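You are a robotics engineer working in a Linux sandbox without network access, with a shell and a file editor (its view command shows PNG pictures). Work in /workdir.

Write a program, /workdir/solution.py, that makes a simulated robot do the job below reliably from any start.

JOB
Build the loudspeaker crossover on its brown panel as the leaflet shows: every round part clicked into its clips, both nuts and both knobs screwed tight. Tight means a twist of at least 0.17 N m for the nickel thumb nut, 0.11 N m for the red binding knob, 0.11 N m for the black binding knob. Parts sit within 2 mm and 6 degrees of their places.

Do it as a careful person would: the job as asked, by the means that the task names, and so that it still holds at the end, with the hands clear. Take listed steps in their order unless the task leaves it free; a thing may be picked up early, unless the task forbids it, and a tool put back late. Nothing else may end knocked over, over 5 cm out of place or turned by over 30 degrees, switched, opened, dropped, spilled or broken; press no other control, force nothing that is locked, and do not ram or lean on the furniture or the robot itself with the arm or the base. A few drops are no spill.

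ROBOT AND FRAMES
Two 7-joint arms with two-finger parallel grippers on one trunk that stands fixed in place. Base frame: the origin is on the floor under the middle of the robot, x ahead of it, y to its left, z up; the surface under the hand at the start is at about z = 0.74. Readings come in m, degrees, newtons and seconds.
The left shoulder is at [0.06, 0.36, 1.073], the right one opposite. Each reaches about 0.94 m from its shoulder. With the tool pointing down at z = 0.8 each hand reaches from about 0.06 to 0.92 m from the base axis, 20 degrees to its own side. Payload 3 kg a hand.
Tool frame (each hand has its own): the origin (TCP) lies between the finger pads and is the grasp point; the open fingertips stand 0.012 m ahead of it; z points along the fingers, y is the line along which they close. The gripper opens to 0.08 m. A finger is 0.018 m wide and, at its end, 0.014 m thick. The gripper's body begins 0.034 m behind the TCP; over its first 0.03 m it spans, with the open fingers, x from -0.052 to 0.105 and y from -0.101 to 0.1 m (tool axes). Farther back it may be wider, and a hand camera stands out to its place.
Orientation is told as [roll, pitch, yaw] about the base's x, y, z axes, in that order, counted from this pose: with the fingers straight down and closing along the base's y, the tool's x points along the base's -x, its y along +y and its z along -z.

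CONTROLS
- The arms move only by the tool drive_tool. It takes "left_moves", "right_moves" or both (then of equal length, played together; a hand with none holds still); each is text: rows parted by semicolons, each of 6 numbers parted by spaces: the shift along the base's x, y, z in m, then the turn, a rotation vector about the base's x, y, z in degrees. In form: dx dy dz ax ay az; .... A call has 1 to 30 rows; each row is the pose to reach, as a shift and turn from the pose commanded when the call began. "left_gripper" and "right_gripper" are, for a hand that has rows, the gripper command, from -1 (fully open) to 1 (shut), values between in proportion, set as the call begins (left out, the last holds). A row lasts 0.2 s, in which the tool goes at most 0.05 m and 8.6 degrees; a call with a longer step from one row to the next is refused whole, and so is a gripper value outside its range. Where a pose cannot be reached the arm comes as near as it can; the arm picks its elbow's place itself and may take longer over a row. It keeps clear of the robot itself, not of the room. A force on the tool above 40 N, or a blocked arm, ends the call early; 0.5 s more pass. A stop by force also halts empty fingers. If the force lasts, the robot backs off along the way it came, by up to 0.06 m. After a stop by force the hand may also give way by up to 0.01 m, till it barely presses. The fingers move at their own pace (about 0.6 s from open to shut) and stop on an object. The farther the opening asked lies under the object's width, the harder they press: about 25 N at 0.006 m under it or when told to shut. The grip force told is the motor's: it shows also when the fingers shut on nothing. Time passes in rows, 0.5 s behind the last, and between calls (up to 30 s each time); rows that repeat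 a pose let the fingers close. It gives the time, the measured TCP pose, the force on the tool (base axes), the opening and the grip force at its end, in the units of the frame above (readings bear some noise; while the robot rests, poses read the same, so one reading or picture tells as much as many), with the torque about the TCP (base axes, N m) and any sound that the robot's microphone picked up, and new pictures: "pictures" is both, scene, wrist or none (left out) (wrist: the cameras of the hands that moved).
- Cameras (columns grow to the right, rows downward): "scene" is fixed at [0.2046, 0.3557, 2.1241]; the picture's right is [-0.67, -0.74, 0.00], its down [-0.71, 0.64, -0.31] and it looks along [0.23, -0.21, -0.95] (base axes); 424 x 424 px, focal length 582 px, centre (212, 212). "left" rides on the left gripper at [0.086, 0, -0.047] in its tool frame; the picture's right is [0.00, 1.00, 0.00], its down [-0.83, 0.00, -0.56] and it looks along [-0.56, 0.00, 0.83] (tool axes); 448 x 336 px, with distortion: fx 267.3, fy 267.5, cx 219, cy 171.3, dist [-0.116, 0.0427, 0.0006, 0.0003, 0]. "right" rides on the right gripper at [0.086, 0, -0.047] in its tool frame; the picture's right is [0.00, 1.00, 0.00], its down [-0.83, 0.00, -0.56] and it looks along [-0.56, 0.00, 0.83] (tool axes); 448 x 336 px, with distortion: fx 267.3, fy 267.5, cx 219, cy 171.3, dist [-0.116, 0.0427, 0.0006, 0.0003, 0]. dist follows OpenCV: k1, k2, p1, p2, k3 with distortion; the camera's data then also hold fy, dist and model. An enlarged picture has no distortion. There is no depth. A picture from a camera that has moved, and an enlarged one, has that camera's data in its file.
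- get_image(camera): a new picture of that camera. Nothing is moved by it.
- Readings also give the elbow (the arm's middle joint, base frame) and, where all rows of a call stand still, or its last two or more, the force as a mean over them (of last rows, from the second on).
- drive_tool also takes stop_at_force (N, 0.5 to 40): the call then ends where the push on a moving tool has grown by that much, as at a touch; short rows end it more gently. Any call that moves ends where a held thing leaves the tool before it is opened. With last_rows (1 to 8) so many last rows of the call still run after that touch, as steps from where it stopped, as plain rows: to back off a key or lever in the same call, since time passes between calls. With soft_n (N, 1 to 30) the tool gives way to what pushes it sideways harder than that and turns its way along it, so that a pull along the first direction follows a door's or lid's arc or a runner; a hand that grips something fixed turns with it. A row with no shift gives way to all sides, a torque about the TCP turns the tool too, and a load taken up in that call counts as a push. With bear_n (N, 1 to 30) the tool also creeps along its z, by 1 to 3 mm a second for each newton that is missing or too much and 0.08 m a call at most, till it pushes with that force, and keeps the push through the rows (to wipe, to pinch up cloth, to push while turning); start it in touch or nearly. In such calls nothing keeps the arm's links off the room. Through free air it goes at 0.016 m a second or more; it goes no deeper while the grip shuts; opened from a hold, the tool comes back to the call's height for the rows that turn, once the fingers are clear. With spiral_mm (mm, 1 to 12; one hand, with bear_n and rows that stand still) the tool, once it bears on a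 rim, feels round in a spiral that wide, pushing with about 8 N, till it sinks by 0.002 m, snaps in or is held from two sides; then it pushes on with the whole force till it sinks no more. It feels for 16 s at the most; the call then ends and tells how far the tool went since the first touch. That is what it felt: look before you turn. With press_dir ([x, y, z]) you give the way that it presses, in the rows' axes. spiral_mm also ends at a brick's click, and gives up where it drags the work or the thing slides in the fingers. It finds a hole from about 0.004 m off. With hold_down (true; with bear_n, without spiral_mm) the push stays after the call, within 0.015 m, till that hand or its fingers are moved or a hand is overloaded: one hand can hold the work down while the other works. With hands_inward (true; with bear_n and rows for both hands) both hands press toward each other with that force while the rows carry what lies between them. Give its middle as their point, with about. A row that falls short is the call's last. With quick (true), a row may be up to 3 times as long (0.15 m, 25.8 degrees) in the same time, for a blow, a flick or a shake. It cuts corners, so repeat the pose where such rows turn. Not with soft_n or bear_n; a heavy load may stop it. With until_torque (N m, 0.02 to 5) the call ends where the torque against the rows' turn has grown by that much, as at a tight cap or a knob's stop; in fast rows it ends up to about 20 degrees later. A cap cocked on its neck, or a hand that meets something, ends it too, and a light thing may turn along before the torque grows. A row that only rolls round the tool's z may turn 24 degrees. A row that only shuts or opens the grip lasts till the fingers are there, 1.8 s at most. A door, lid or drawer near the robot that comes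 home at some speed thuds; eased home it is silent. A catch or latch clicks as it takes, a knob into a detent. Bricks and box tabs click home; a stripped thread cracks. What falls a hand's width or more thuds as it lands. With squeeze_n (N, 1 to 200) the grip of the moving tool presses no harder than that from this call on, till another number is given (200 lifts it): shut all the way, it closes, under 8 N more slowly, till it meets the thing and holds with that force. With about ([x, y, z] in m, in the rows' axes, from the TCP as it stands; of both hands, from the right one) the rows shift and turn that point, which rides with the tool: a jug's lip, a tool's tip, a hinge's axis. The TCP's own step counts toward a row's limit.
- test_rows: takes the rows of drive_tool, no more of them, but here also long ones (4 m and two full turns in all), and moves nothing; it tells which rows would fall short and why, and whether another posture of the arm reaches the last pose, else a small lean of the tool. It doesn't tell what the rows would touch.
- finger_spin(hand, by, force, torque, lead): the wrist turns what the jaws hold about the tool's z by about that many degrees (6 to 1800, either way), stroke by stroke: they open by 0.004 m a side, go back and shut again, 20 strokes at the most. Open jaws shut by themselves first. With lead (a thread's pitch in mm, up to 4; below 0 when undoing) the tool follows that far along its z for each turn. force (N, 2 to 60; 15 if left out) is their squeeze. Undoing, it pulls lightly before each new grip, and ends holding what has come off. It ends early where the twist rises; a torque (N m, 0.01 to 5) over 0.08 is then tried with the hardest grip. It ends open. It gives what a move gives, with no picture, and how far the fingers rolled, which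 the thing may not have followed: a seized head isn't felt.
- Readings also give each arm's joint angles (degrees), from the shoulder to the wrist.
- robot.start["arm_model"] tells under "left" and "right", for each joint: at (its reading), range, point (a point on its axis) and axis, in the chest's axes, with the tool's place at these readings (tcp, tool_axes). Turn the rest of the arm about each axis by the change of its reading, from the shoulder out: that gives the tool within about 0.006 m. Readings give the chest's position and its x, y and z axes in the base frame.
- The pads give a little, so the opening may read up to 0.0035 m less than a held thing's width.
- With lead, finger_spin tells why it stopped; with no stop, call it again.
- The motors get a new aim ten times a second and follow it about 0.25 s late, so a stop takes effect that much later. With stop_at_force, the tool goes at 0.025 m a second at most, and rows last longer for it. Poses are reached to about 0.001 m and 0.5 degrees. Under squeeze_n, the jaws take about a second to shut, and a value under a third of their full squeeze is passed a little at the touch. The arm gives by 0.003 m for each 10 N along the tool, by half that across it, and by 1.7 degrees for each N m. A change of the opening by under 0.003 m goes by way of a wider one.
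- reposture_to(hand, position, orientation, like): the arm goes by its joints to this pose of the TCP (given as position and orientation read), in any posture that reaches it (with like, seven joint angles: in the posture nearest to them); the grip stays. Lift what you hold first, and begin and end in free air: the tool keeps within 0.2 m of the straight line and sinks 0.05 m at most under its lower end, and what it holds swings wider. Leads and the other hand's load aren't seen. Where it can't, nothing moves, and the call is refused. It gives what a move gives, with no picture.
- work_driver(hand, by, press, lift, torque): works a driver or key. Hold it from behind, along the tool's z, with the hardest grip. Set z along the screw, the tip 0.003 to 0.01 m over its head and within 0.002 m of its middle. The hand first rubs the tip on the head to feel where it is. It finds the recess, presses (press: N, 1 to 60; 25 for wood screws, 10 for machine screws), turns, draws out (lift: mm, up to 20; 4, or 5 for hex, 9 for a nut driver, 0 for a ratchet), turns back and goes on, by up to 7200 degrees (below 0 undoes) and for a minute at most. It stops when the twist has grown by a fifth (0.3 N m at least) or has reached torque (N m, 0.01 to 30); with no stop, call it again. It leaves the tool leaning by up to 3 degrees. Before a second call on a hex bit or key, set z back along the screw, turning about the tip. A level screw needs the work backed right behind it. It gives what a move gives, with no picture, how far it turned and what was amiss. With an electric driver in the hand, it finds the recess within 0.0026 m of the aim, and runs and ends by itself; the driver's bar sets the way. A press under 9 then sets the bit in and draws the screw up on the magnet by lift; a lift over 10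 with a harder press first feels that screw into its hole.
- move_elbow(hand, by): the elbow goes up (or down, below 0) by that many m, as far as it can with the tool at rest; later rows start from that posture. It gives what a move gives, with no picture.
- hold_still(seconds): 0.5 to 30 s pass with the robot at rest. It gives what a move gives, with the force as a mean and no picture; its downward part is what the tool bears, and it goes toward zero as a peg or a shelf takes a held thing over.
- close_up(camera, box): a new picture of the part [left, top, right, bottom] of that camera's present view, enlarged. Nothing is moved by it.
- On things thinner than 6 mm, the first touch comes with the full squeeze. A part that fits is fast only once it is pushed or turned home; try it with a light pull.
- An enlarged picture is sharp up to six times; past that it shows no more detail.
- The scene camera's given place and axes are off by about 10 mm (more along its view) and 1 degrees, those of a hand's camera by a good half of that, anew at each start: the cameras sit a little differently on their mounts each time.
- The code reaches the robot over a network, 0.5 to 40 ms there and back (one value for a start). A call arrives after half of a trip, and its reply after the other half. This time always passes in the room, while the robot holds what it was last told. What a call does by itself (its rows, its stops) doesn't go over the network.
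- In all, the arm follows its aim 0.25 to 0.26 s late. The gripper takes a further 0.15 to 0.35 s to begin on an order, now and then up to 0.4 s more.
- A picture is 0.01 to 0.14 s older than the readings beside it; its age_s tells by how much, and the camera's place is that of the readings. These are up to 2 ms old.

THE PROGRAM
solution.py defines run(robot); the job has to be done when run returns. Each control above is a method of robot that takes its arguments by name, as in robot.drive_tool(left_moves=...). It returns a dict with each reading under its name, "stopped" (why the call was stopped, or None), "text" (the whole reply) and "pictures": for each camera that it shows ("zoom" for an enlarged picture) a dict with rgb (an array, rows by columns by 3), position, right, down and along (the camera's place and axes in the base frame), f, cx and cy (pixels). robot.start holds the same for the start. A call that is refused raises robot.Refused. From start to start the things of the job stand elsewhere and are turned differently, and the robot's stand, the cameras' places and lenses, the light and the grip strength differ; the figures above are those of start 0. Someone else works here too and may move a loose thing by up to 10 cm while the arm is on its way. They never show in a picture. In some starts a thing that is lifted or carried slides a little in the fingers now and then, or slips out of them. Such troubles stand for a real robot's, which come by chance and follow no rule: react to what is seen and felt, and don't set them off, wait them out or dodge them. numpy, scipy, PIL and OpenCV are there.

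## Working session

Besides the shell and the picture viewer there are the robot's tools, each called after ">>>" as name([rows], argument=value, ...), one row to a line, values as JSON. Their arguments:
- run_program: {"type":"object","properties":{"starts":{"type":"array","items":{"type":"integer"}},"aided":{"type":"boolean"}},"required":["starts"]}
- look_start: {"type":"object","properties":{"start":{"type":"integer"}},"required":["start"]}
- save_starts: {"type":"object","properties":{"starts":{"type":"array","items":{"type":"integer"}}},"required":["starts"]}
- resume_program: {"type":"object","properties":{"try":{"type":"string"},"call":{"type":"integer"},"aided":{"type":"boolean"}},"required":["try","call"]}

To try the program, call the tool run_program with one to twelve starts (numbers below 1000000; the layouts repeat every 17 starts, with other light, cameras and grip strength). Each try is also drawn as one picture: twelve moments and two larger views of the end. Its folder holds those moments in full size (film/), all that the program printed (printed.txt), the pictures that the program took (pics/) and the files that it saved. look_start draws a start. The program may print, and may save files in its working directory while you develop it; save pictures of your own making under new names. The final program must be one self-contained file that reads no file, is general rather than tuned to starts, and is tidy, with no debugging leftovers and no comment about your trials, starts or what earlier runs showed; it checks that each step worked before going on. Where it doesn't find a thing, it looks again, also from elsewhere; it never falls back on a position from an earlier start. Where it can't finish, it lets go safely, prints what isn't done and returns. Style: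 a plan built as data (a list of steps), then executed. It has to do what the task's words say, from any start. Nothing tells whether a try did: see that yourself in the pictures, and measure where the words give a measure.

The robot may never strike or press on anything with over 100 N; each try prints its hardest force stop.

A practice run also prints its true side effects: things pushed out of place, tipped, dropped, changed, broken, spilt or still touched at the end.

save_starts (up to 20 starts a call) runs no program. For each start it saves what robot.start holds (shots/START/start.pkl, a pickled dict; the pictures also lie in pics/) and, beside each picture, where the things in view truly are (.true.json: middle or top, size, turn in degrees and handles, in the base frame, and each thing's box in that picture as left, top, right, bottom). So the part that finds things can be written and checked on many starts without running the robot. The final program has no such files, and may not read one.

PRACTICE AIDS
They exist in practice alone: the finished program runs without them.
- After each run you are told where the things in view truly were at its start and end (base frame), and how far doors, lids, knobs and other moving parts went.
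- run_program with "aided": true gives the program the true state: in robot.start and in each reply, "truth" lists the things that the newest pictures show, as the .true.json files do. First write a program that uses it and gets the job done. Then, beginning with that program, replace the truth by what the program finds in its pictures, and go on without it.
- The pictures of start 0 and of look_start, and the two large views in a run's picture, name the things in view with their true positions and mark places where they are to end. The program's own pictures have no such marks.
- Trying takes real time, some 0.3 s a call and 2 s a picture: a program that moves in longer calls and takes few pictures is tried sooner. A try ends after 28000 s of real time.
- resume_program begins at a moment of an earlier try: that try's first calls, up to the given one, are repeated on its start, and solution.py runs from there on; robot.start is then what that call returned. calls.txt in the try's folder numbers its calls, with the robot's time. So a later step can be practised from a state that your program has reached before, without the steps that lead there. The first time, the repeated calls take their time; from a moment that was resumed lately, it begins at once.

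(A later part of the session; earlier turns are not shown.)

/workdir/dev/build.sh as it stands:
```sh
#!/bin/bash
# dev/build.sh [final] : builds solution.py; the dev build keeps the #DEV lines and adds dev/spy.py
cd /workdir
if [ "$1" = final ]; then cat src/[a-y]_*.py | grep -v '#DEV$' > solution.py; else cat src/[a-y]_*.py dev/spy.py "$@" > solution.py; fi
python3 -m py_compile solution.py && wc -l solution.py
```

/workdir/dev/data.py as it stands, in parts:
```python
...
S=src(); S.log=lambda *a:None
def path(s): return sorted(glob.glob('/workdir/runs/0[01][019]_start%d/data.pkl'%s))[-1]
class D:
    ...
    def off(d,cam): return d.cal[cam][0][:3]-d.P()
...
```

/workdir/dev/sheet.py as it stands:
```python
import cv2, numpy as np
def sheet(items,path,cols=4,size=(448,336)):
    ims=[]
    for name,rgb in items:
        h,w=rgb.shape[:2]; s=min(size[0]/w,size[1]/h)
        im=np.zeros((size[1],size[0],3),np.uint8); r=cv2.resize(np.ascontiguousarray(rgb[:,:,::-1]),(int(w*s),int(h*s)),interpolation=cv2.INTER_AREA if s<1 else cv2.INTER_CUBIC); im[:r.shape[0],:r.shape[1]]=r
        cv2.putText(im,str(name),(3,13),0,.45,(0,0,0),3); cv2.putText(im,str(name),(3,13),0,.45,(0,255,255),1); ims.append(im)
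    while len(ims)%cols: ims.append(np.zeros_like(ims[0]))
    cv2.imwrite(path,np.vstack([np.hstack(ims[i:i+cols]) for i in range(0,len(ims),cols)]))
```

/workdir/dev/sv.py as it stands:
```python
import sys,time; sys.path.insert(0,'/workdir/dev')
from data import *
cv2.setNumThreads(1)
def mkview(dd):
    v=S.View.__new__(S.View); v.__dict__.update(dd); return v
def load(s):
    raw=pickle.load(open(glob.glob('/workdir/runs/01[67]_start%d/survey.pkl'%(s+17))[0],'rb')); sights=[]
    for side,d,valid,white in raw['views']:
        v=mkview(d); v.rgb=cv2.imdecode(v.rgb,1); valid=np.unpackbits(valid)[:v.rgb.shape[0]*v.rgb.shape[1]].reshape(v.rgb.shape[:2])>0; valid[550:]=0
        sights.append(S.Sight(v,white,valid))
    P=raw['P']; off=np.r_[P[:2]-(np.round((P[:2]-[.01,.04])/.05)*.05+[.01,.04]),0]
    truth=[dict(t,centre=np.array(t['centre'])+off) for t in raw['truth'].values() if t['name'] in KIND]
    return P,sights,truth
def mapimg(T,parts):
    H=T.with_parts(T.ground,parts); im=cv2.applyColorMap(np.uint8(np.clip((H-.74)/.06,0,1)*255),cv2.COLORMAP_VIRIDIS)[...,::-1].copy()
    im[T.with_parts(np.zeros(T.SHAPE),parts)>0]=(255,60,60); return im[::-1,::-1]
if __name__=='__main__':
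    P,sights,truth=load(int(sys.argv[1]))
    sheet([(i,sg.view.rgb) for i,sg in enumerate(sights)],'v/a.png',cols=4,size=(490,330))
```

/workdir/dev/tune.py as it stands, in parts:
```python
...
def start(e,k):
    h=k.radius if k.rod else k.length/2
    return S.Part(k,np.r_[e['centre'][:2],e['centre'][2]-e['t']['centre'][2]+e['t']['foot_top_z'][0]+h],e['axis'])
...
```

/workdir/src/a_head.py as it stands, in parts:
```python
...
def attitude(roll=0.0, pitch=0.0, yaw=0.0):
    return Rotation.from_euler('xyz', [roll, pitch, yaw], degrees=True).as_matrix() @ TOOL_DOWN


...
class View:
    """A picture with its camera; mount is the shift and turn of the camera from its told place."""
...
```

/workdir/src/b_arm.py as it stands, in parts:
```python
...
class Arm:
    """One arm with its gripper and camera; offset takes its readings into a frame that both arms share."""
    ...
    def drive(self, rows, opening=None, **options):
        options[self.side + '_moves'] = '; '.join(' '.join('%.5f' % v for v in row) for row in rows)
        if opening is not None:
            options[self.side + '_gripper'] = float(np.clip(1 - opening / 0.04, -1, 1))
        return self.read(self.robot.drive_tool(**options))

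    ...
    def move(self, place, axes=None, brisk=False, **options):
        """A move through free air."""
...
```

```bash
cd /workdir && sed -n '/^25[5-9] /p;/^26[0-3] /p;/^29[3-9] /p;/^30[0-6] /p' runs/019_start3/moves.txt | sed -E 's/\[[^]]*\] (None|stopped.{60}).*/\1/' | cut -c1-230; cat > dev/ks.py <<'E'
import sys,glob,cv2,numpy as np
sys.path.insert(0,'/workdir/dev')
from sheet import sheet
# ks.py RUN from to [pattern]
run=glob.glob('/workdir/runs/'+sys.argv[1])[0]; a,b=int(sys.argv[2]),int(sys.argv[3]); pat=sys.argv[4] if len(sys.argv)>4 else ''
items=[]
for f in sorted(glob.glob(run+'/k*%s.jpg'%pat)):
    n=int(f.split('/')[-1][1:5])
    if a<=n<=b:
        im=cv2.imread(f)[...,::-1]
        for i in range(im.shape[1]//448): items.append((f.split('/')[-1][1:-4],im[:,448*i:448*i+448].copy()))
sheet(items[:30],'/workdir/v/a.png',cols=min(6,len(items)),size=(300,225) if len(items)>8 else (448,336))
E
python3 dev/ks.py 019_start3 160 400
```

```text
256 183.1 l 1 [ 0.0001  0.0008 -0.0029 -0.098  -0.1708 -0.3   ] {} -> [0.6661, 0.0338, 0.7932] [0.0, 1.2, -30.2] [0.8, 0.2, 0.7] 0.0 0.0189 26.6 None
257 184.4 l 4 [ 0.0003 -0.     -0.003  -0.0988 -0.1704  0.2   ] {'stop_at_force': 3} -> [0.667, 0.0341, 0.7902] [0.3, 0.8, -30.2] [1.1, 0.6, -0.6] -0.02 0.0189 26.8 None
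258 185.7 l 4 [-0.0006 -0.0003 -0.003  -0.1577  0.3261  0.2047] {'stop_at_force': 3} -> [0.6661, 0.0333, 0.7875] [0.0, 1.2, -29.7] [0.0, -0.5, -0.6] 0.01 0.0189 27.4 None
259 187.1 l 4 [ 0.0003  0.0005 -0.003  -0.098  -0.1708 -0.3   ] {'stop_at_force': 3} -> [0.6663, 0.0337, 0.7848] [-0.4, 0.9, -30.2] [0.4, -0.5, -0.3] 0.01 0.0189 26.9 None
260 188.4 l 4 [ 0.0001  0.0001 -0.003   0.3977 -0.1114  0.1934] {'stop_at_force': 3} -> [0.6671, 0.0331, 0.7811] [0.3, 0.9, -29.7] [-0.2, -0.6, 0.0] 0.02 0.0189 26.6 None
261 189.7 l 4 [-0.0007  0.0007 -0.003  -0.2089  0.2387 -0.295 ] {'stop_at_force': 3} -> [0.6665, 0.0339, 0.7795] [0.3, 0.9, -30.2] [0.7, 0.0, 0.8] -0.02 0.0189 26.7 stopped in row 4 (left hand): the force on the tool changed by as
262 191.1 l 1 [0. 0. 0. 0. 0. 0.] {'left_gripper': 0.32500000000000007} -> [0.6665, 0.0349, 0.7795] [0.3, 0.9, -30.2] [-0.4, 0.6, 0.2] 0.01 0.027 0.1 None
263 192.2 l 3 [ 0.0004 -0.0004  0.035   0.      0.      0.    ] {} -> [0.6667, 0.0347, 0.8149] [0.3, 0.8, -30.2] [0.7, -0.1, -0.2] -0.02 0.027 0.1 None
294 210.8 l 1 [-0.0009  0.0002 -0.0028  0.0092  0.0159 -0.2   ] {} -> [0.6673, 0.0333, 0.7942] [0.0, -1.0, -29.8] [-0.1, -0.3, -0.3] -0.04 0.0173 27.0 None
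295 212.2 l 4 [ 0.0001 -0.0002 -0.003   0.0092  0.0159 -0.2   ] {'stop_at_force': 3} -> [0.6662, 0.0335, 0.7909] [0.0, -1.0, -30.3] [0.3, 0.5, 0.2] 0.02 0.0173 26.7 None
296 213.5 l 4 [ 0.0013 -0.0004 -0.003   0.0092  0.0159  0.3   ] {'stop_at_force': 3} -> [0.6676, 0.0338, 0.7881] [0.0, -1.0, -29.8] [-0.8, 0.0, -0.2] 0.0 0.0173 26.6 None
297 215.1 l 4 [-0.0001 -0.0007 -0.003   0.0092  0.0159 -0.2   ] {'stop_at_force': 3} -> [0.6673, 0.0335, 0.7848] [0.1, -1.0, -30.3] [-0.9, 1.0, -0.1] 0.02 0.0173 27.2 stopped in row 4 (left hand): the force on the tool changed by 
299 217.6 l 10 [   0.        0.       -0.0006    0.        0.     -217.4   ] {'until_torque': 0.1} -> [0.6672, 0.0349, 0.7841] [0.2, -0.9, 112.9] [-6.1, 5.1, 1.6] 0.02 0.0173 26.7 None
301 219.2 l 1 [0. 0. 0. 0. 0. 0.] {'left_gripper': 0.35} -> [0.6672, 0.035, 0.7841] [0.1, -0.9, 112.8] [-0.7, -0.3, 0.9] -0.03 0.0265 0.0 None
302 222.5 l 14 [  0.    0.   -0.    0.    0.  291.9] {} -> [0.667, 0.0331, 0.7835] [-0.2, -0.6, 44.8] [-0.5, -0.3, -0.4] -0.01 0.0265 0.0 None
303 223.2 l 1 [ 0.0004  0.0007  0.0007 -0.2809  0.5667 -0.    ] {} -> [0.6677, 0.0341, 0.7843] [0.2, -0.2, 44.4] [0.0, -0.1, -0.6] -0.01 0.0265 0.1 None
304 224.5 l 1 [0. 0. 0. 0. 0. 0.] {'squeeze_n': 30, 'left_gripper': 1.0} -> [0.6677, 0.034, 0.7843] [0.2, -0.2, 44.3] [-0.2, -1.4, 0.4] -0.04 0.0165 27.8 None
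305 227.6 l 13 [   0.        0.       -0.0008    0.        0.     -285.6   ] {'until_torque': 0.1} -> [0.6679, 0.0344, 0.7835] [0.1, -0.2, 118.5] [1.1, -1.3, 0.0] -0.02 0.0165 28.5 None
```

View /workdir/v/a.png

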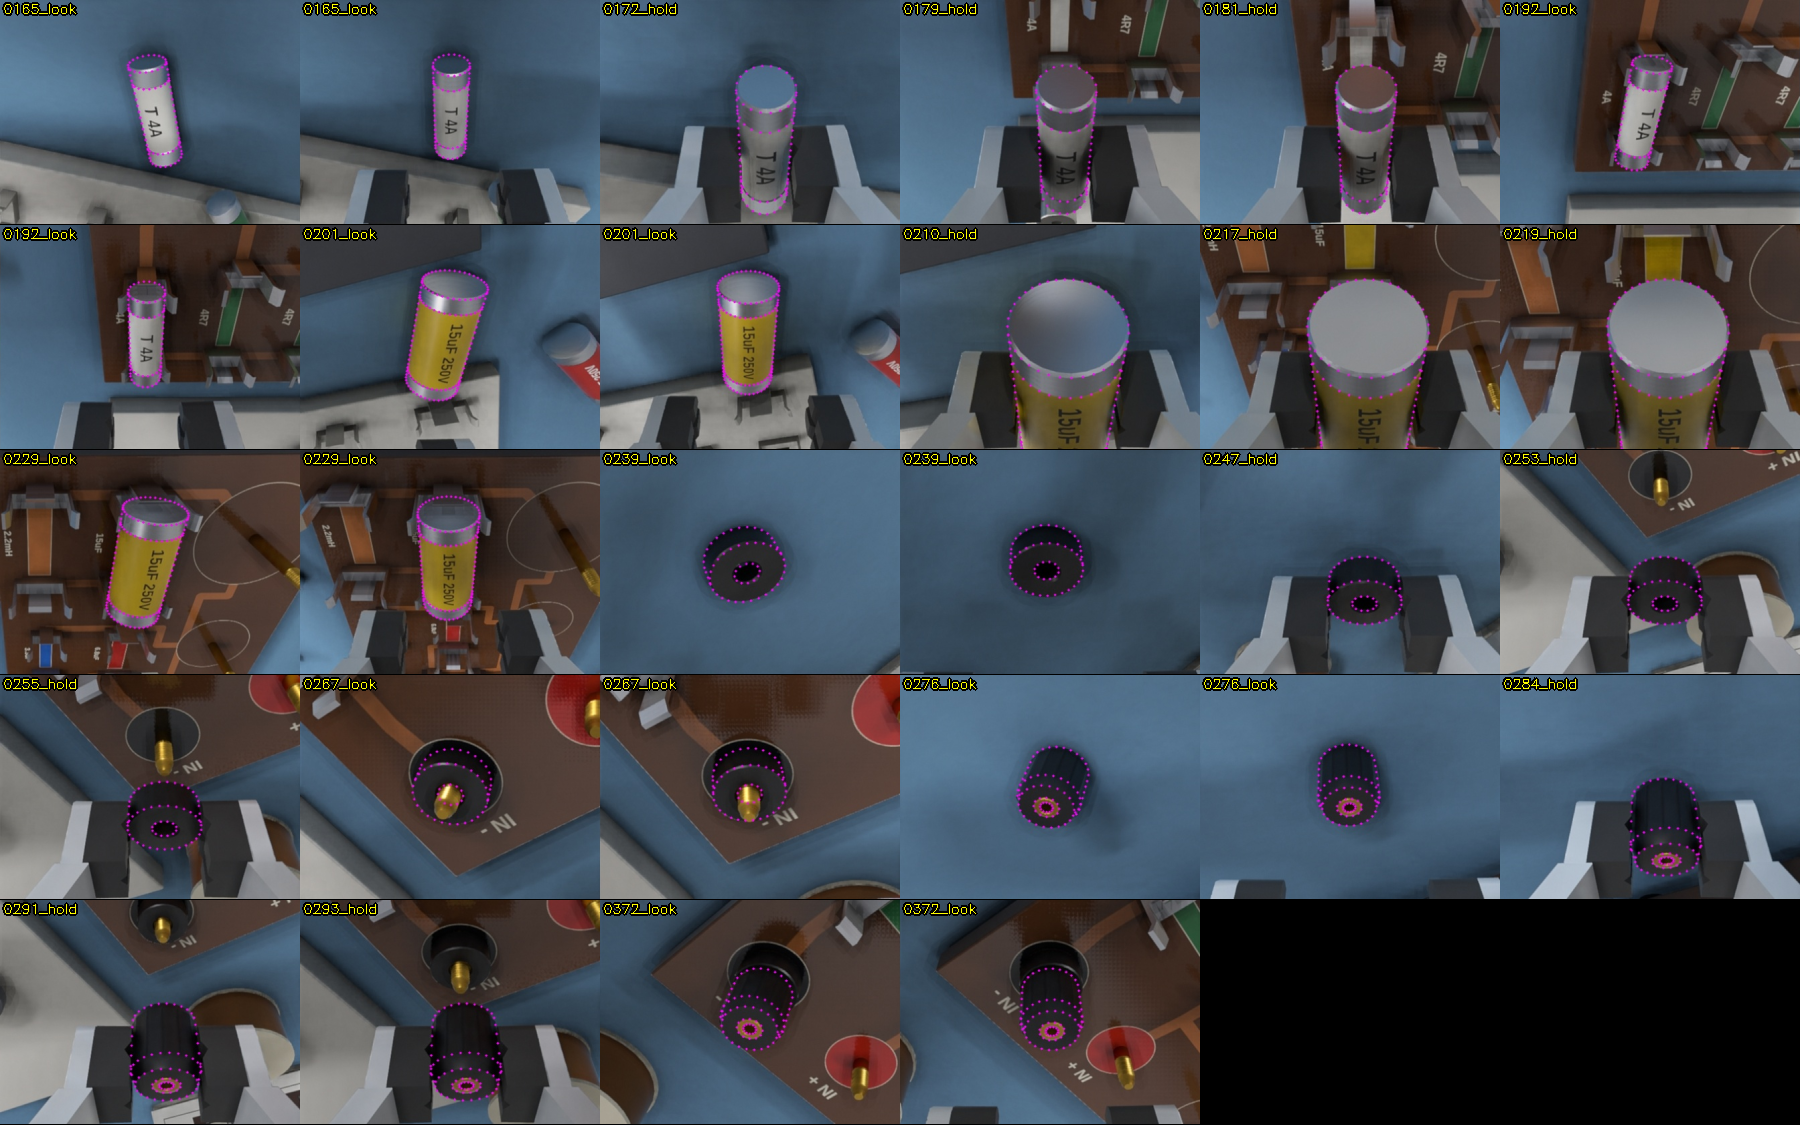

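```bash
cd /workdir && cat > dev/t11.py <<'E'
import sys; sys.path.insert(0,'/workdir/dev')
from sv import *
for f in sorted(glob.glob('runs/019_start3/k*hold.pkl')):
    r=pickle.load(open(f,'rb')); v=r['views'][0][0]; p,a=r['tool']
    print(r['n'],(a.T@(v['told_place']-p)*1000).round(1),S.Rotation.from_matrix(a.T@v['told_axes']).as_euler('zyx',degrees=True).round(2),((r['part'][1]-v['place'])@v['axes']*1000).round(1))
E
python3 dev/t11.py; ls runs/019_start3/pics | tail -3; cat runs/019_start3/pics/$(ls runs/019_start3/pics | grep json | grep -v true | tail -1); sed -n 170,173p runs/019_start3/calls.txt | cut -c1-200
```

```text
172 [ 84.8  -0.2 -48. ] [ 89.98 -34.17  -0.03] [ 4.3 38.  90.3]
179 [ 85.8   1.3 -48. ] [ 89.97 -34.1    0.08] [ 4.3 37.9 90.3]
181 [ 85.6   1.2 -47.7] [ 89.96 -34.22   0.01] [ 4.3 37.8 90.1]
210 [ 86.3   1.4 -48. ] [ 90.05 -34.22   0.04] [ 4.3 42.8 88.9]
217 [ 86.2   1.1 -47.1] [ 90.04 -34.17   0.1 ] [ 4.3 42.8 88.8]
219 [ 85.7   1.  -47.9] [ 89.94 -34.15   0.01] [ 4.3 42.8 88.8]
247 [ 85.3   1.  -47.9] [ 89.97 -34.22   0.06] [ 4.3 38.5 94.6]
253 [ 84.7   0.5 -48.1] [ 90.04 -34.14  -0.02] [ 4.5 38.7 95.1]
255 [ 85.1   0.4 -47.7] [ 90.02 -34.14   0.03] [ 4.3 38.5 94.5]
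284 [ 84.8   0.3 -47.8] [ 90.   -34.15   0.05] [ 4.2 39.6 90.5]
291 [ 85.    0.7 -47.7] [ 90.01 -34.25  -0.06] [ 4.3 39.4 90.3]
293 [ 84.9   0.6 -48. ] [ 90.02 -34.19   0.03] [ 4.3 39.4 90.3]
406_zoom.png
407_zoom.json
407_zoom.png
{"position": [0.6181, -0.0345, 0.8658], "right": [-0.7996, 0.6005, -0.0002], "down": [0.4958, 0.6604, 0.5639], "along": [0.3387, 0.4509, -0.8258], "f": 563.3, "cx": 2.0, "cy": 156.1, "age_s": 0.042}170 115.2 s drive_tool
171 116.4 s drive_tool
172 116.4 s close_up
173 117.3 s drive_tool
```

```bash
cd /workdir && cat > dev/x9.py <<'E'
def run(robot):
    out=[]; a=Arm(robot,'left')
    def rec(tag,r):
        pic=r['pictures'].get('left') or r['pictures'].get('zoom') if r.get('pictures') else None
        out.append((tag,r.get('time_s'),r.get('left_position'),r.get('left_orientation'),r.get('left_joint angles'),None if pic is None else {k:v for k,v in pic.items() if k!='rgb'},[k for k in r]))
    a.move(np.array([.6,.1,.85]),attitude(yaw=-30))
    rng=np.random.default_rng(0)
    for i in range(60):
        row=np.zeros(6)
        if i<15: row[0]=.0002
        elif i<30: row[2]=-.002
        elif i<40: row[5]=.1
        elif i<50: row[5]=20*(1 if i<45 else -1)
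        else: row[:3]=rng.normal(size=3)*.008
        rec(('drive',row),a.drive([row],pictures='wrist'))
        if i%5==0: rec(('still',),robot.hold_still(seconds=1.0)); rec(('img',),robot.close_up(camera='left',box=[100,100,160,145]))
    pickle.dump(out,open('out.pkl','wb'))
E
dev/build.sh dev/x9.py
```

```text
1713 solution.py
```

>>> run_program(starts=[3], aided=true)

```text
start 3: the program ran to its end; ended at 65 s after 85 calls; force stops 0; side effects: none; picture: runs/020_start3/film.png
truly, at the start (base frame, m): large air coil middle [0.766, 0.025, 0.753], turned -54.0 degrees; clamp disc middle [0.657, -0.063, 0.762], turned -90.0 degrees; small air coil middle [0.777, 0.113, 0.75], turned -155.0 degrees; clamp disc middle [0.657, -0.151, 0.762], turned -90.0 degrees; red post collar middle [0.422, 0.008, 0.744], turned 136.0 degrees; black post collar middle [0.766, 0.195, 0.744], turned 122.0 degrees; green power resistor middle [0.482, 0.198, 0.747], turned -59.0 degrees; blue film capacitor middle [0.601, 0.516, 0.748], turned -24.0 degrees; white speaker fuse middle [0.488, 0.38, 0.747], turned 18.0 degrees; yellow film capacitor middle [0.743, 0.502, 0.753], turned -106.0 degrees; red tweeter capacitor middle [0.813, 0.461, 0.75], turned 122.0 degrees; green power resistor middle [0.54, 0.429, 0.759], turned -145.0 degrees; iron-cored coil middle [0.745, 0.317, 0.764], turned -48.0 degrees; nickel thumb nut middle [0.546, -0.087, 0.759], turned 171.0 degrees; nickel thumb nut middle [0.795, -0.126, 0.747], turned 147.0 degrees; red binding knob middle [0.529, -0.218, 0.749], turned -125.0 degrees
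truly, at the end (base frame, m): large air coil middle [0.766, 0.025, 0.753], turned -54.0 degrees; clamp disc middle [0.657, -0.063, 0.762], turned -90.0 degrees; small air coil middle [0.777, 0.113, 0.75], turned -155.0 degrees; clamp disc middle [0.657, -0.151, 0.762], turned -90.0 degrees; red post collar middle [0.422, 0.008, 0.744], turned 136.0 degrees; black post collar middle [0.766, 0.195, 0.744], turned 122.0 degrees; green power resistor middle [0.482, 0.198, 0.747], turned -59.0 degrees; blue film capacitor middle [0.601, 0.516, 0.748], turned -24.0 degrees; white speaker fuse middle [0.488, 0.38, 0.747], turned 18.0 degrees; yellow film capacitor middle [0.743, 0.502, 0.753], turned -106.0 degrees; red tweeter capacitor middle [0.813, 0.461, 0.75], turned 122.0 degrees; green power resistor middle [0.54, 0.429, 0.759], turned -145.0 degrees; iron-cored coil middle [0.745, 0.317, 0.764], turned -48.0 degrees; nickel thumb nut middle [0.546, -0.087, 0.759], turned 171.0 degrees; nickel thumb nut middle [0.795, -0.126, 0.747], turned 147.0 degrees; red binding knob middle [0.529, -0.218, 0.749], turned -125.0 degrees
```

```bash
cd /workdir && cat > dev/t12.py <<'E'
import sys; sys.path.insert(0,'/workdir/dev')
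from data import *
out=pickle.load(open(sorted(glob.glob('runs/*/out.pkl'))[-1],'rb')); print(out[2][6])
p0=None
for tag,t,p,o,j,pic,_ in out:
    s='%s %s'%(tag[0][:2],t)
    if p is not None:
        p=np.array(p); p0=p if p0 is None else p0; A=S.attitude(*o); s+=' p %s o %s'%(((p-p0)*1000).round(1),o)
    if pic:
        C=np.c_[pic['right'],pic['down'],pic['along']]; L=np.array([[0,-.829,-.559],[1,0,0],[0,-.559,.829]]); T=C@L.T
        q=np.array(pic['position'])-T@[.086,0,-.047]; s+=' cam %s %s'%(((q-p0)*1000).round(1),S.Rotation.from_matrix(T@S.TOOL_DOWN).as_euler('xyz',degrees=True).round(2))
    print(s)
E
python3 dev/t12.py | cut -c1-120
```

```text
['stopped', 'text', '7.08 times; it has an f, cx and cy of its own', 'truth', 'pictures']
dr 3.2 p [0. 0. 0.] o [0.2, -0.1, -30.0] cam [ 1.3 -0.2  1. ] [  0.19  -0.3  -30.02]
st 4.7 p [0.  0.  0.1] o [0.2, -0.1, -30.0]
im None cam [ 1.4 -0.2  1.1] [  0.19  -0.31 -30.02]
dr 5.5 p [-0.1  0.   1.1] o [0.2, -0.1, -30.0] cam [ 1.4 -0.1  2.1] [  0.22  -0.29 -30.03]
dr 6.2 p [ 0.  -1.1  1. ] o [0.2, -0.1, -30.0] cam [ 1.6 -1.4  2.1] [  0.23  -0.3  -30.01]
dr 6.9 p [-0.2 -0.2  0.6] o [0.2, -0.1, -30.0] cam [ 1.3 -0.1  1.9] [  0.22  -0.31 -30.02]
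dr 7.6 p [-0.1 -1.   1.2] o [0.2, -0.1, -30.0] cam [ 1.4 -1.3  2.1] [  0.23  -0.31 -30.02]
dr 8.3 p [-0.1 -1.   1. ] o [0.2, -0.1, -30.0] cam [ 1.4 -1.3  2. ] [  0.23  -0.31 -30.03]
st 9.9 p [-0.1 -1.   1.1] o [0.2, -0.1, -30.0]
im None cam [ 1.4 -1.3  2. ] [  0.23  -0.31 -30.03]
dr 10.6 p [-0.1 -1.   1.1] o [0.2, -0.1, -30.0] cam [ 1.4 -1.2  2. ] [  0.23  -0.31 -30.02]
dr 11.3 p [-0.1 -1.   1.1] o [0.2, -0.1, -30.0] cam [ 1.4 -1.2  2. ] [  0.23  -0.31 -30.02]
dr 12.1 p [-0.1 -1.   1.1] o [0.2, -0.1, -30.0] cam [ 1.4 -1.3  2. ] [  0.23  -0.31 -30.02]
dr 12.9 p [ 1.  -0.9  1.5] o [0.2, -0.1, -30.0] cam [ 2.6 -0.8  2.7] [  0.21  -0.31 -30.02]
dr 13.7 p [ 1.  -0.9  1.8] o [0.2, -0.1, -30.0] cam [ 2.6 -0.8  3. ] [  0.21  -0.32 -30.01]
st 15.2 p [ 1.  -0.9  1.8] o [0.2, -0.1, -30.0]
im None cam [ 2.6 -0.8  3. ] [  0.21  -0.32 -30.01]
dr 15.9 p [ 1.  -0.9  1.8] o [0.2, -0.1, -30.0] cam [ 2.6 -0.8  3. ] [  0.21  -0.32 -30.01]
dr 16.6 p [ 2.1 -0.6  1. ] o [0.2, -0.1, -30.0] cam [ 3.6 -0.9  2. ] [  0.2   -0.3  -30.02]
dr 17.4 p [ 2.  -0.6  1. ] o [0.2, -0.1, -30.0] cam [ 3.5 -0.9  2.1] [  0.2   -0.31 -30.02]
dr 18.1 p [ 2.  -0.6  1.9] o [0.2, -0.1, -30.0] cam [ 3.5 -0.9  3. ] [  0.19  -0.3  -30.03]
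dr 18.8 p [ 2.  -0.7 -0.3] o [0.2, -0.1, -30.0] cam [ 3.7 -0.9  0.8] [  0.22  -0.31 -30.02]
st 20.3 p [ 1.9 -0.6 -0.2] o [0.2, -0.1, -30.0]
im None cam [ 3.7 -0.8  0.9] [  0.21  -0.31 -30.02]
dr 21.1 p [ 1.9 -0.7 -2. ] o [0.2, -0.1, -30.0] cam [ 3.5 -1.  -0.9] [  0.22  -0.29 -30.04]
dr 21.8 p [ 2.3 -0.9 -4.1] o [0.2, -0.1, -30.0] cam [ 3.4 -1.1 -3.2] [  0.2   -0.29 -30.04]
dr 22.5 p [ 3.  -0.6 -6.2] o [0.2, -0.1, -30.0] cam [ 4.7 -0.8 -4.9] [  0.2   -0.3  -30.04]
dr 23.2 p [ 3.1 -0.9 -8.3] o [0.2, -0.1, -30.0] cam [ 4.5 -1.  -7.1] [  0.2   -0.31 -30.02]
dr 24.0 p [  3.   -0.8 -10.2] o [0.2, -0.1, -30.0] cam [ 4.3 -1.  -9.3] [  0.21  -0.29 -30.04]
st 25.5 p [  3.   -0.8 -10.2] o [0.2, -0.1, -30.0]
im None cam [ 4.3 -0.9 -9.2] [  0.21  -0.3  -30.05]
dr 26.2 p [  2.9  -0.7 -12.2] o [0.2, -0.1, -30.0] cam [  4.5  -1.3 -10.8] [  0.2   -0.29 -30.03]
dr 26.9 p [  3.2  -1.9 -14.1] o [0.2, -0.1, -30.0] cam [  4.5  -1.8 -12.9] [  0.21  -0.3  -30.03]
dr 27.7 p [  2.8  -0.6 -16.3] o [0.2, -0.1, -30.0] cam [  4.5  -0.9 -15.2] [  0.22  -0.29 -30.01]
dr 28.4 p [  2.3  -0.8 -17.7] o [0.2, -0.2, -30.0] cam [  3.7  -1.  -16.5] [  0.19  -0.32 -30.02]
dr 29.1 p [  2.6  -0.9 -19.6] o [0.2, -0.1, -30.0] cam [  3.8  -1.1 -18.7] [  0.21  -0.3  -30.  ]
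st 30.6 p [  2.6  -0.8 -19.5] o [0.2, -0.1, -30.0]
im None cam [  3.8  -1.1 -18.5] [  0.21  -0.31 -30.  ]
dr 31.4 p [  2.6  -0.9 -21.7] o [0.2, -0.1, -30.0] cam [  3.9  -1.  -20.6] [  0.21  -0.32 -30.02]
dr 32.1 p [  2.5  -1.  -24. ] o [0.2, -0.1, -30.0] cam [  4.2  -1.3 -23. ] [  0.22  -0.3  -30.02]
dr 32.8 p [  2.5  -1.1 -26.4] o [0.2, -0.1, -30.0] cam [  4.3  -1.1 -25.3] [  0.22  -0.31 -30.02]
dr 33.5 p [  2.7  -1.2 -28.4] o [0.2, -0.1, -30.0] cam [  4.3  -1.3 -27.2] [  0.22  -0.3  -30.01]
dr 34.3 p [  2.7  -1.2 -28.4] o [0.2, -0.1, -30.0] cam [  4.3  -1.3 -27.2] [  0.22  -0.31 -30.01]
st 35.8 p [  2.7  -1.2 -28.4] o [0.2, -0.1, -30.0]
im None cam [  4.3  -1.3 -27.2] [  0.22  -0.31 -30.01]
dr 36.5 p [  2.7  -1.2 -28.4] o [0.2, -0.1, -30.0] cam [  4.3  -1.3 -27.2] [  0.22  -0.31 -30.01]
dr 37.2 p [  2.7  -1.2 -28.4] o [0.2, -0.1, -30.0] cam [  4.3  -1.3 -27.2] [  0.22  -0.31 -30.01]
dr 38.0 p [  2.5   0.1 -28.6] o [0.2, -0.1, -29.5] cam [  4.   -0.2 -27. ] [  0.2   -0.31 -29.52]
dr 38.7 p [  2.6   0.  -28.5] o [0.2, -0.1, -29.5] cam [  4.   -0.2 -27. ] [  0.21  -0.31 -29.53]
dr 39.4 p [  2.5   0.  -28.6] o [0.2, -0.1, -29.5] cam [  4.   -0.2 -27. ] [  0.2   -0.31 -29.53]
st 41.0 p [  2.6   0.  -28.6] o [0.2, -0.1, -29.5]
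im None cam [  4.   -0.2 -27. ] [  0.2   -0.31 -29.53]
dr 41.7 p [  2.5   0.  -28.6] o [0.2, -0.1, -29.5] cam [  4.   -0.2 -27. ] [  0.2   -0.31 -29.53]
dr 42.4 p [  2.5   0.  -28.6] o [0.2, -0.1, -29.5] cam [  4.   -0.2 -27. ] [  0.2   -0.31 -29.53]
dr 43.1 p [  2.7  -0.6 -29.3] o [0.0, 0.1, -29.2] cam [  4.   -0.6 -28.2] [ -0.01  -0.08 -29.18]
dr 43.9 p [  2.6  -0.4 -28.3] o [0.0, 0.1, -29.2] cam [  4.   -0.6 -26.9] [ -0.01  -0.07 -29.19]
dr 44.6 p [  2.2  -0.3 -28.7] o [0.0, 0.1, -8.8] cam [  3.6  -0.4 -27.7] [-0.04 -0.04 -8.78]
st 46.1 p [  2.1  -0.4 -28.7] o [0.0, 0.1, -9.2]
im None cam [  3.4  -0.6 -27.4] [ 0.   -0.07 -9.23]
dr 47.0 p [  1.9  -1.2 -28.6] o [-0.1, 0.2, 11.2] cam [  3.6  -0.8 -27.8] [-0.07 -0.   11.15]
dr 47.7 p [  2.7  -0.1 -28.6] o [-0.1, 0.3, 31.1] cam [  4.1   0.1 -27.8] [-0.1   0.07 31.08]
dr 48.4 p [  2.7  -0.2 -28.2] o [0.2, 0.0, 51.2] cam [  4.1   0.  -27.3] [ 0.24 -0.15 51.2 ]
dr 49.1 p [  2.7  -0.3 -28.1] o [0.2, 0.1, 71.3] cam [  3.9  -0.2 -26.8] [ 0.22 -0.11 71.3 ]
dr 49.9 p [  3.   -2.  -28.1] o [0.2, 0.0, 50.7] cam [  4.1  -1.7 -26.9] [ 0.23 -0.22 50.68]
st 51.4 p [  3.   -1.7 -28.4] o [0.2, 0.0, 51.1]
im None cam [  4.1  -1.1 -27.2] [ 0.26 -0.2  51.08]
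dr 52.2 p [  2.7  -1.1 -28.6] o [-0.1, 0.1, 30.7] cam [  4.3  -0.8 -27.4] [-0.09 -0.08 30.72]
dr 53.0 p [  2.7  -1.3 -28.5] o [-0.1, 0.1, 10.9] cam [  4.1  -1.4 -27.2] [-0.09 -0.09 10.87]
dr 53.7 p [  2.6  -0.7 -28.4] o [0.0, 0.0, -9.3] cam [  4.2  -0.8 -27.4] [-0.02 -0.13 -9.27]
dr 54.4 p [  2.2  -0.7 -28.2] o [0.1, 0.0, -29.3] cam [  3.6  -0.7 -26.9] [  0.06  -0.12 -29.25]
dr 55.1 p [  3.5  -1.2 -23.7] o [0.0, 0.1, -28.9] cam [  4.6  -1.7 -22.7] [  0.02  -0.11 -28.89]
st 56.7 p [  3.7  -1.3 -23.7] o [0.0, 0.0, -28.9]
im None cam [  4.8  -1.8 -22.8] [  0.02  -0.14 -28.86]
dr 57.4 p [  4.4  -6.5 -21.1] o [0.0, 0.1, -28.9] cam [  5.7  -6.4 -20. ] [  0.02  -0.09 -28.85]
dr 58.1 p [ 14.9   0.6 -26.8] o [0.0, 0.1, -28.9] cam [ 16.5   0.2 -25.5] [ -0.    -0.11 -28.88]
dr 58.9 p [  6.   -3.2 -25.7] o [0.1, 0.0, -28.8] cam [  7.5  -3.5 -24.6] [  0.04  -0.2  -28.84]
dr 59.6 p [-13.7  -5.  -36.5] o [0.1, 0.0, -28.8] cam [-12.3  -5.2 -35.4] [  0.07  -0.19 -28.83]
dr 60.3 p [-18.8  -9.7 -38.8] o [0.1, 0.0, -28.9] cam [-17.8  -9.8 -37.8] [  0.07  -0.12 -28.85]
st 61.8 p [-18.8  -9.8 -38.6] o [0.0, 0.0, -28.8]
im None cam [-17.7  -9.8 -37.7] [  0.04  -0.13 -28.84]
dr 62.5 p [-15.8  -0.8 -39.9] o [0.0, 0.0, -28.8] cam [-14.3  -1.1 -38.6] [ -0.01  -0.16 -28.81]
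dr 63.3 p [ -5.6  -6.5 -36.9] o [0.0, 0.1, -28.9] cam [ -4.2  -6.5 -35.9] [  0.02  -0.06 -28.84]
dr 64.0 p [  0.9  -5.7 -42.6] o [0.0, 0.1, -28.9] cam [  2.2  -5.9 -41.8] [  0.02  -0.1  -28.87]
dr 64.7 p [ -6.8  -9.4 -41.7] o [0.1, 0.0, -28.9] cam [ -5.   -9.4 -40.6] [  0.06  -0.14 -28.83]
```

```bash
cd /workdir && cat > dev/t13.py <<'E'
import sys; sys.path.insert(0,'/workdir/dev')
from data import *
R=[]
for s in range(17):
    st=pickle.load(open('shots/%d/start.pkl'%s,'rb')); d=D(s); line='%2d'%s
    for side in('left','right'):
        A=S.attitude(*st[side+'_orientation']); v=S.View(st['pictures'][side])
        b=v.place-st[side+'_position']-A@[.086,0,-.047]; o=d.off(side); R.append((b-o)*1000)
        line+='  bias %s cal %s ang %s'%((b*1000).round(1),(o*1000).round(1),S.Rotation.from_matrix(A.T@v.axes).as_euler('zyx',degrees=True).round(1))
    print(line); del d
R=np.array(R); print(R.mean(0),R.std(0))
E
OMP_NUM_THREADS=1 timeout 500 python3 dev/t13.py
```

```text
 0  bias [-0.4 -0.9  1. ] cal [-1.4 -0.7  0.2] ang [ 90.  -34.1  -0.1]  bias [1.  1.2 0.5] cal [ 0.   1.5 -0.3] ang [ 90.  -34.1  -0. ]
 1  bias [-0.3 -0.7  0.9] cal [-0.3 -0.5  0.4] ang [ 90.1 -34.2  -0. ]  bias [0.2 1.1 0.2] cal [0.3 1.1 0.3] ang [ 90.1 -34.2  -0. ]
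 2  bias [ 1.2 -0.4  0.6] cal [ 0.7 -0.4  0.2] ang [ 90.  -34.2  -0.1]  bias [-1.   0.1  0.6] cal [-1.5  0.1  0.5] ang [ 90.  -34.2  -0.1]
 3  bias [1.2 0.1 1. ] cal [ 0.9 -0.   0.5] ang [ 90.  -34.2   0. ]  bias [ 0.5 -0.8 -1.9] cal [-1.5 -0.7 -0.3] ang [ 90.  -34.1  -0. ]
 4  bias [ 1.3 -0.8  0.9] cal [ 0.6 -1.2  0.2] ang [ 89.9 -34.2   0.1]  bias [-1.1  0.4  0.8] cal [-1.5 -0.  -0.3] ang [ 89.9 -34.2   0.1]
 5  bias [-0.5 -0.4  0.6] cal [-1.1 -0.6  0.7] ang [ 90.  -34.1   0. ]  bias [1.  1.1 0.5] cal [ 0.3  0.7 -0.9] ang [ 90.  -34.1   0. ]
 6  bias [-0.6 -0.4  0.7] cal [-0.4 -0.8  0.5] ang [ 90.  -34.3   0. ]  bias [ 1.4  1.2 -0.5] cal [ 0.6  0.8 -0. ] ang [ 90.  -34.3   0. ]
 7  bias [ 0.  -0.6  1. ] cal [-0.5 -1.1 -0.1] ang [ 90.1 -34.2   0. ]  bias [0.2 0.9 0.6] cal [-0.4  1.2  1.3] ang [ 90.1 -34.2   0. ]
 8  bias [0.1 0.8 0.7] cal [0.  0.6 0.6] ang [ 90.1 -34.2   0. ]  bias [ 0.4 -1.1  0.8] cal [ 0.  -1.  -0.1] ang [ 90.1 -34.2   0. ]
 9  bias [0.  0.9 0.9] cal [-0.6  0.3  0.2] ang [ 90.  -34.1   0.1]  bias [ 0.5 -0.9 -0. ] cal [-0.1 -1.2 -0.4] ang [ 90.  -34.1   0. ]
10  bias [0.7 0.8 0.5] cal [ 0.5  0.8 -0.2] ang [ 90.  -34.2  -0. ]  bias [-0.1 -1.1  0.5] cal [-0.3 -1.3  0.5] ang [ 90.  -34.2  -0. ]
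11  bias [-0.2 -0.9  0.9] cal [-0.4 -1.4  0.7] ang [ 90.  -34.3   0. ]  bias [0.4 1.6 0.3] cal [ 0.3  0.8 -0.3] ang [ 90.  -34.3   0. ]
12  bias [1.2 0.4 0.8] cal [ 1.1  0.4 -0.4] ang [ 90.  -34.2  -0.1]  bias [-0.7 -1.   0.4] cal [-0.9 -0.8 -0.1] ang [ 90.  -34.3  -0.1]
13  bias [-0.9  0.2  0.7] cal [-1.3 -0.4  0.3] ang [ 90.  -34.2   0.1]  bias [1.8 0.3 0.7] cal [ 1.4  0.1 -0.1] ang [ 90.  -34.2   0.1]
14  bias [0.3 1.  1. ] cal [-0.1  1.3  0.1] ang [ 89.9 -34.2  -0.1]  bias [ 0.9 -1.4  0.7] cal [ 0.2 -1.  -0.7] ang [ 89.9 -34.2  -0.1]
15  bias [-0.5  0.8  0.8] cal [-0.9  0.6 -0.3] ang [ 90.1 -34.2   0. ]  bias [ 1.5 -0.4  0.4] cal [ 1.8 -0.6  0.6] ang [ 90.  -34.2   0. ]
16  bias [-0.9 -0.1  1.1] cal [-0.9 -0.9  0.9] ang [ 89.9 -34.3  -0. ]  bias [1.2 1.3 0.6] cal [1.  1.2 0.6] ang [ 89.9 -34.3  -0. ]
[0.4162 0.1531 0.4283] [0.4071 0.3177 0.6267]
```

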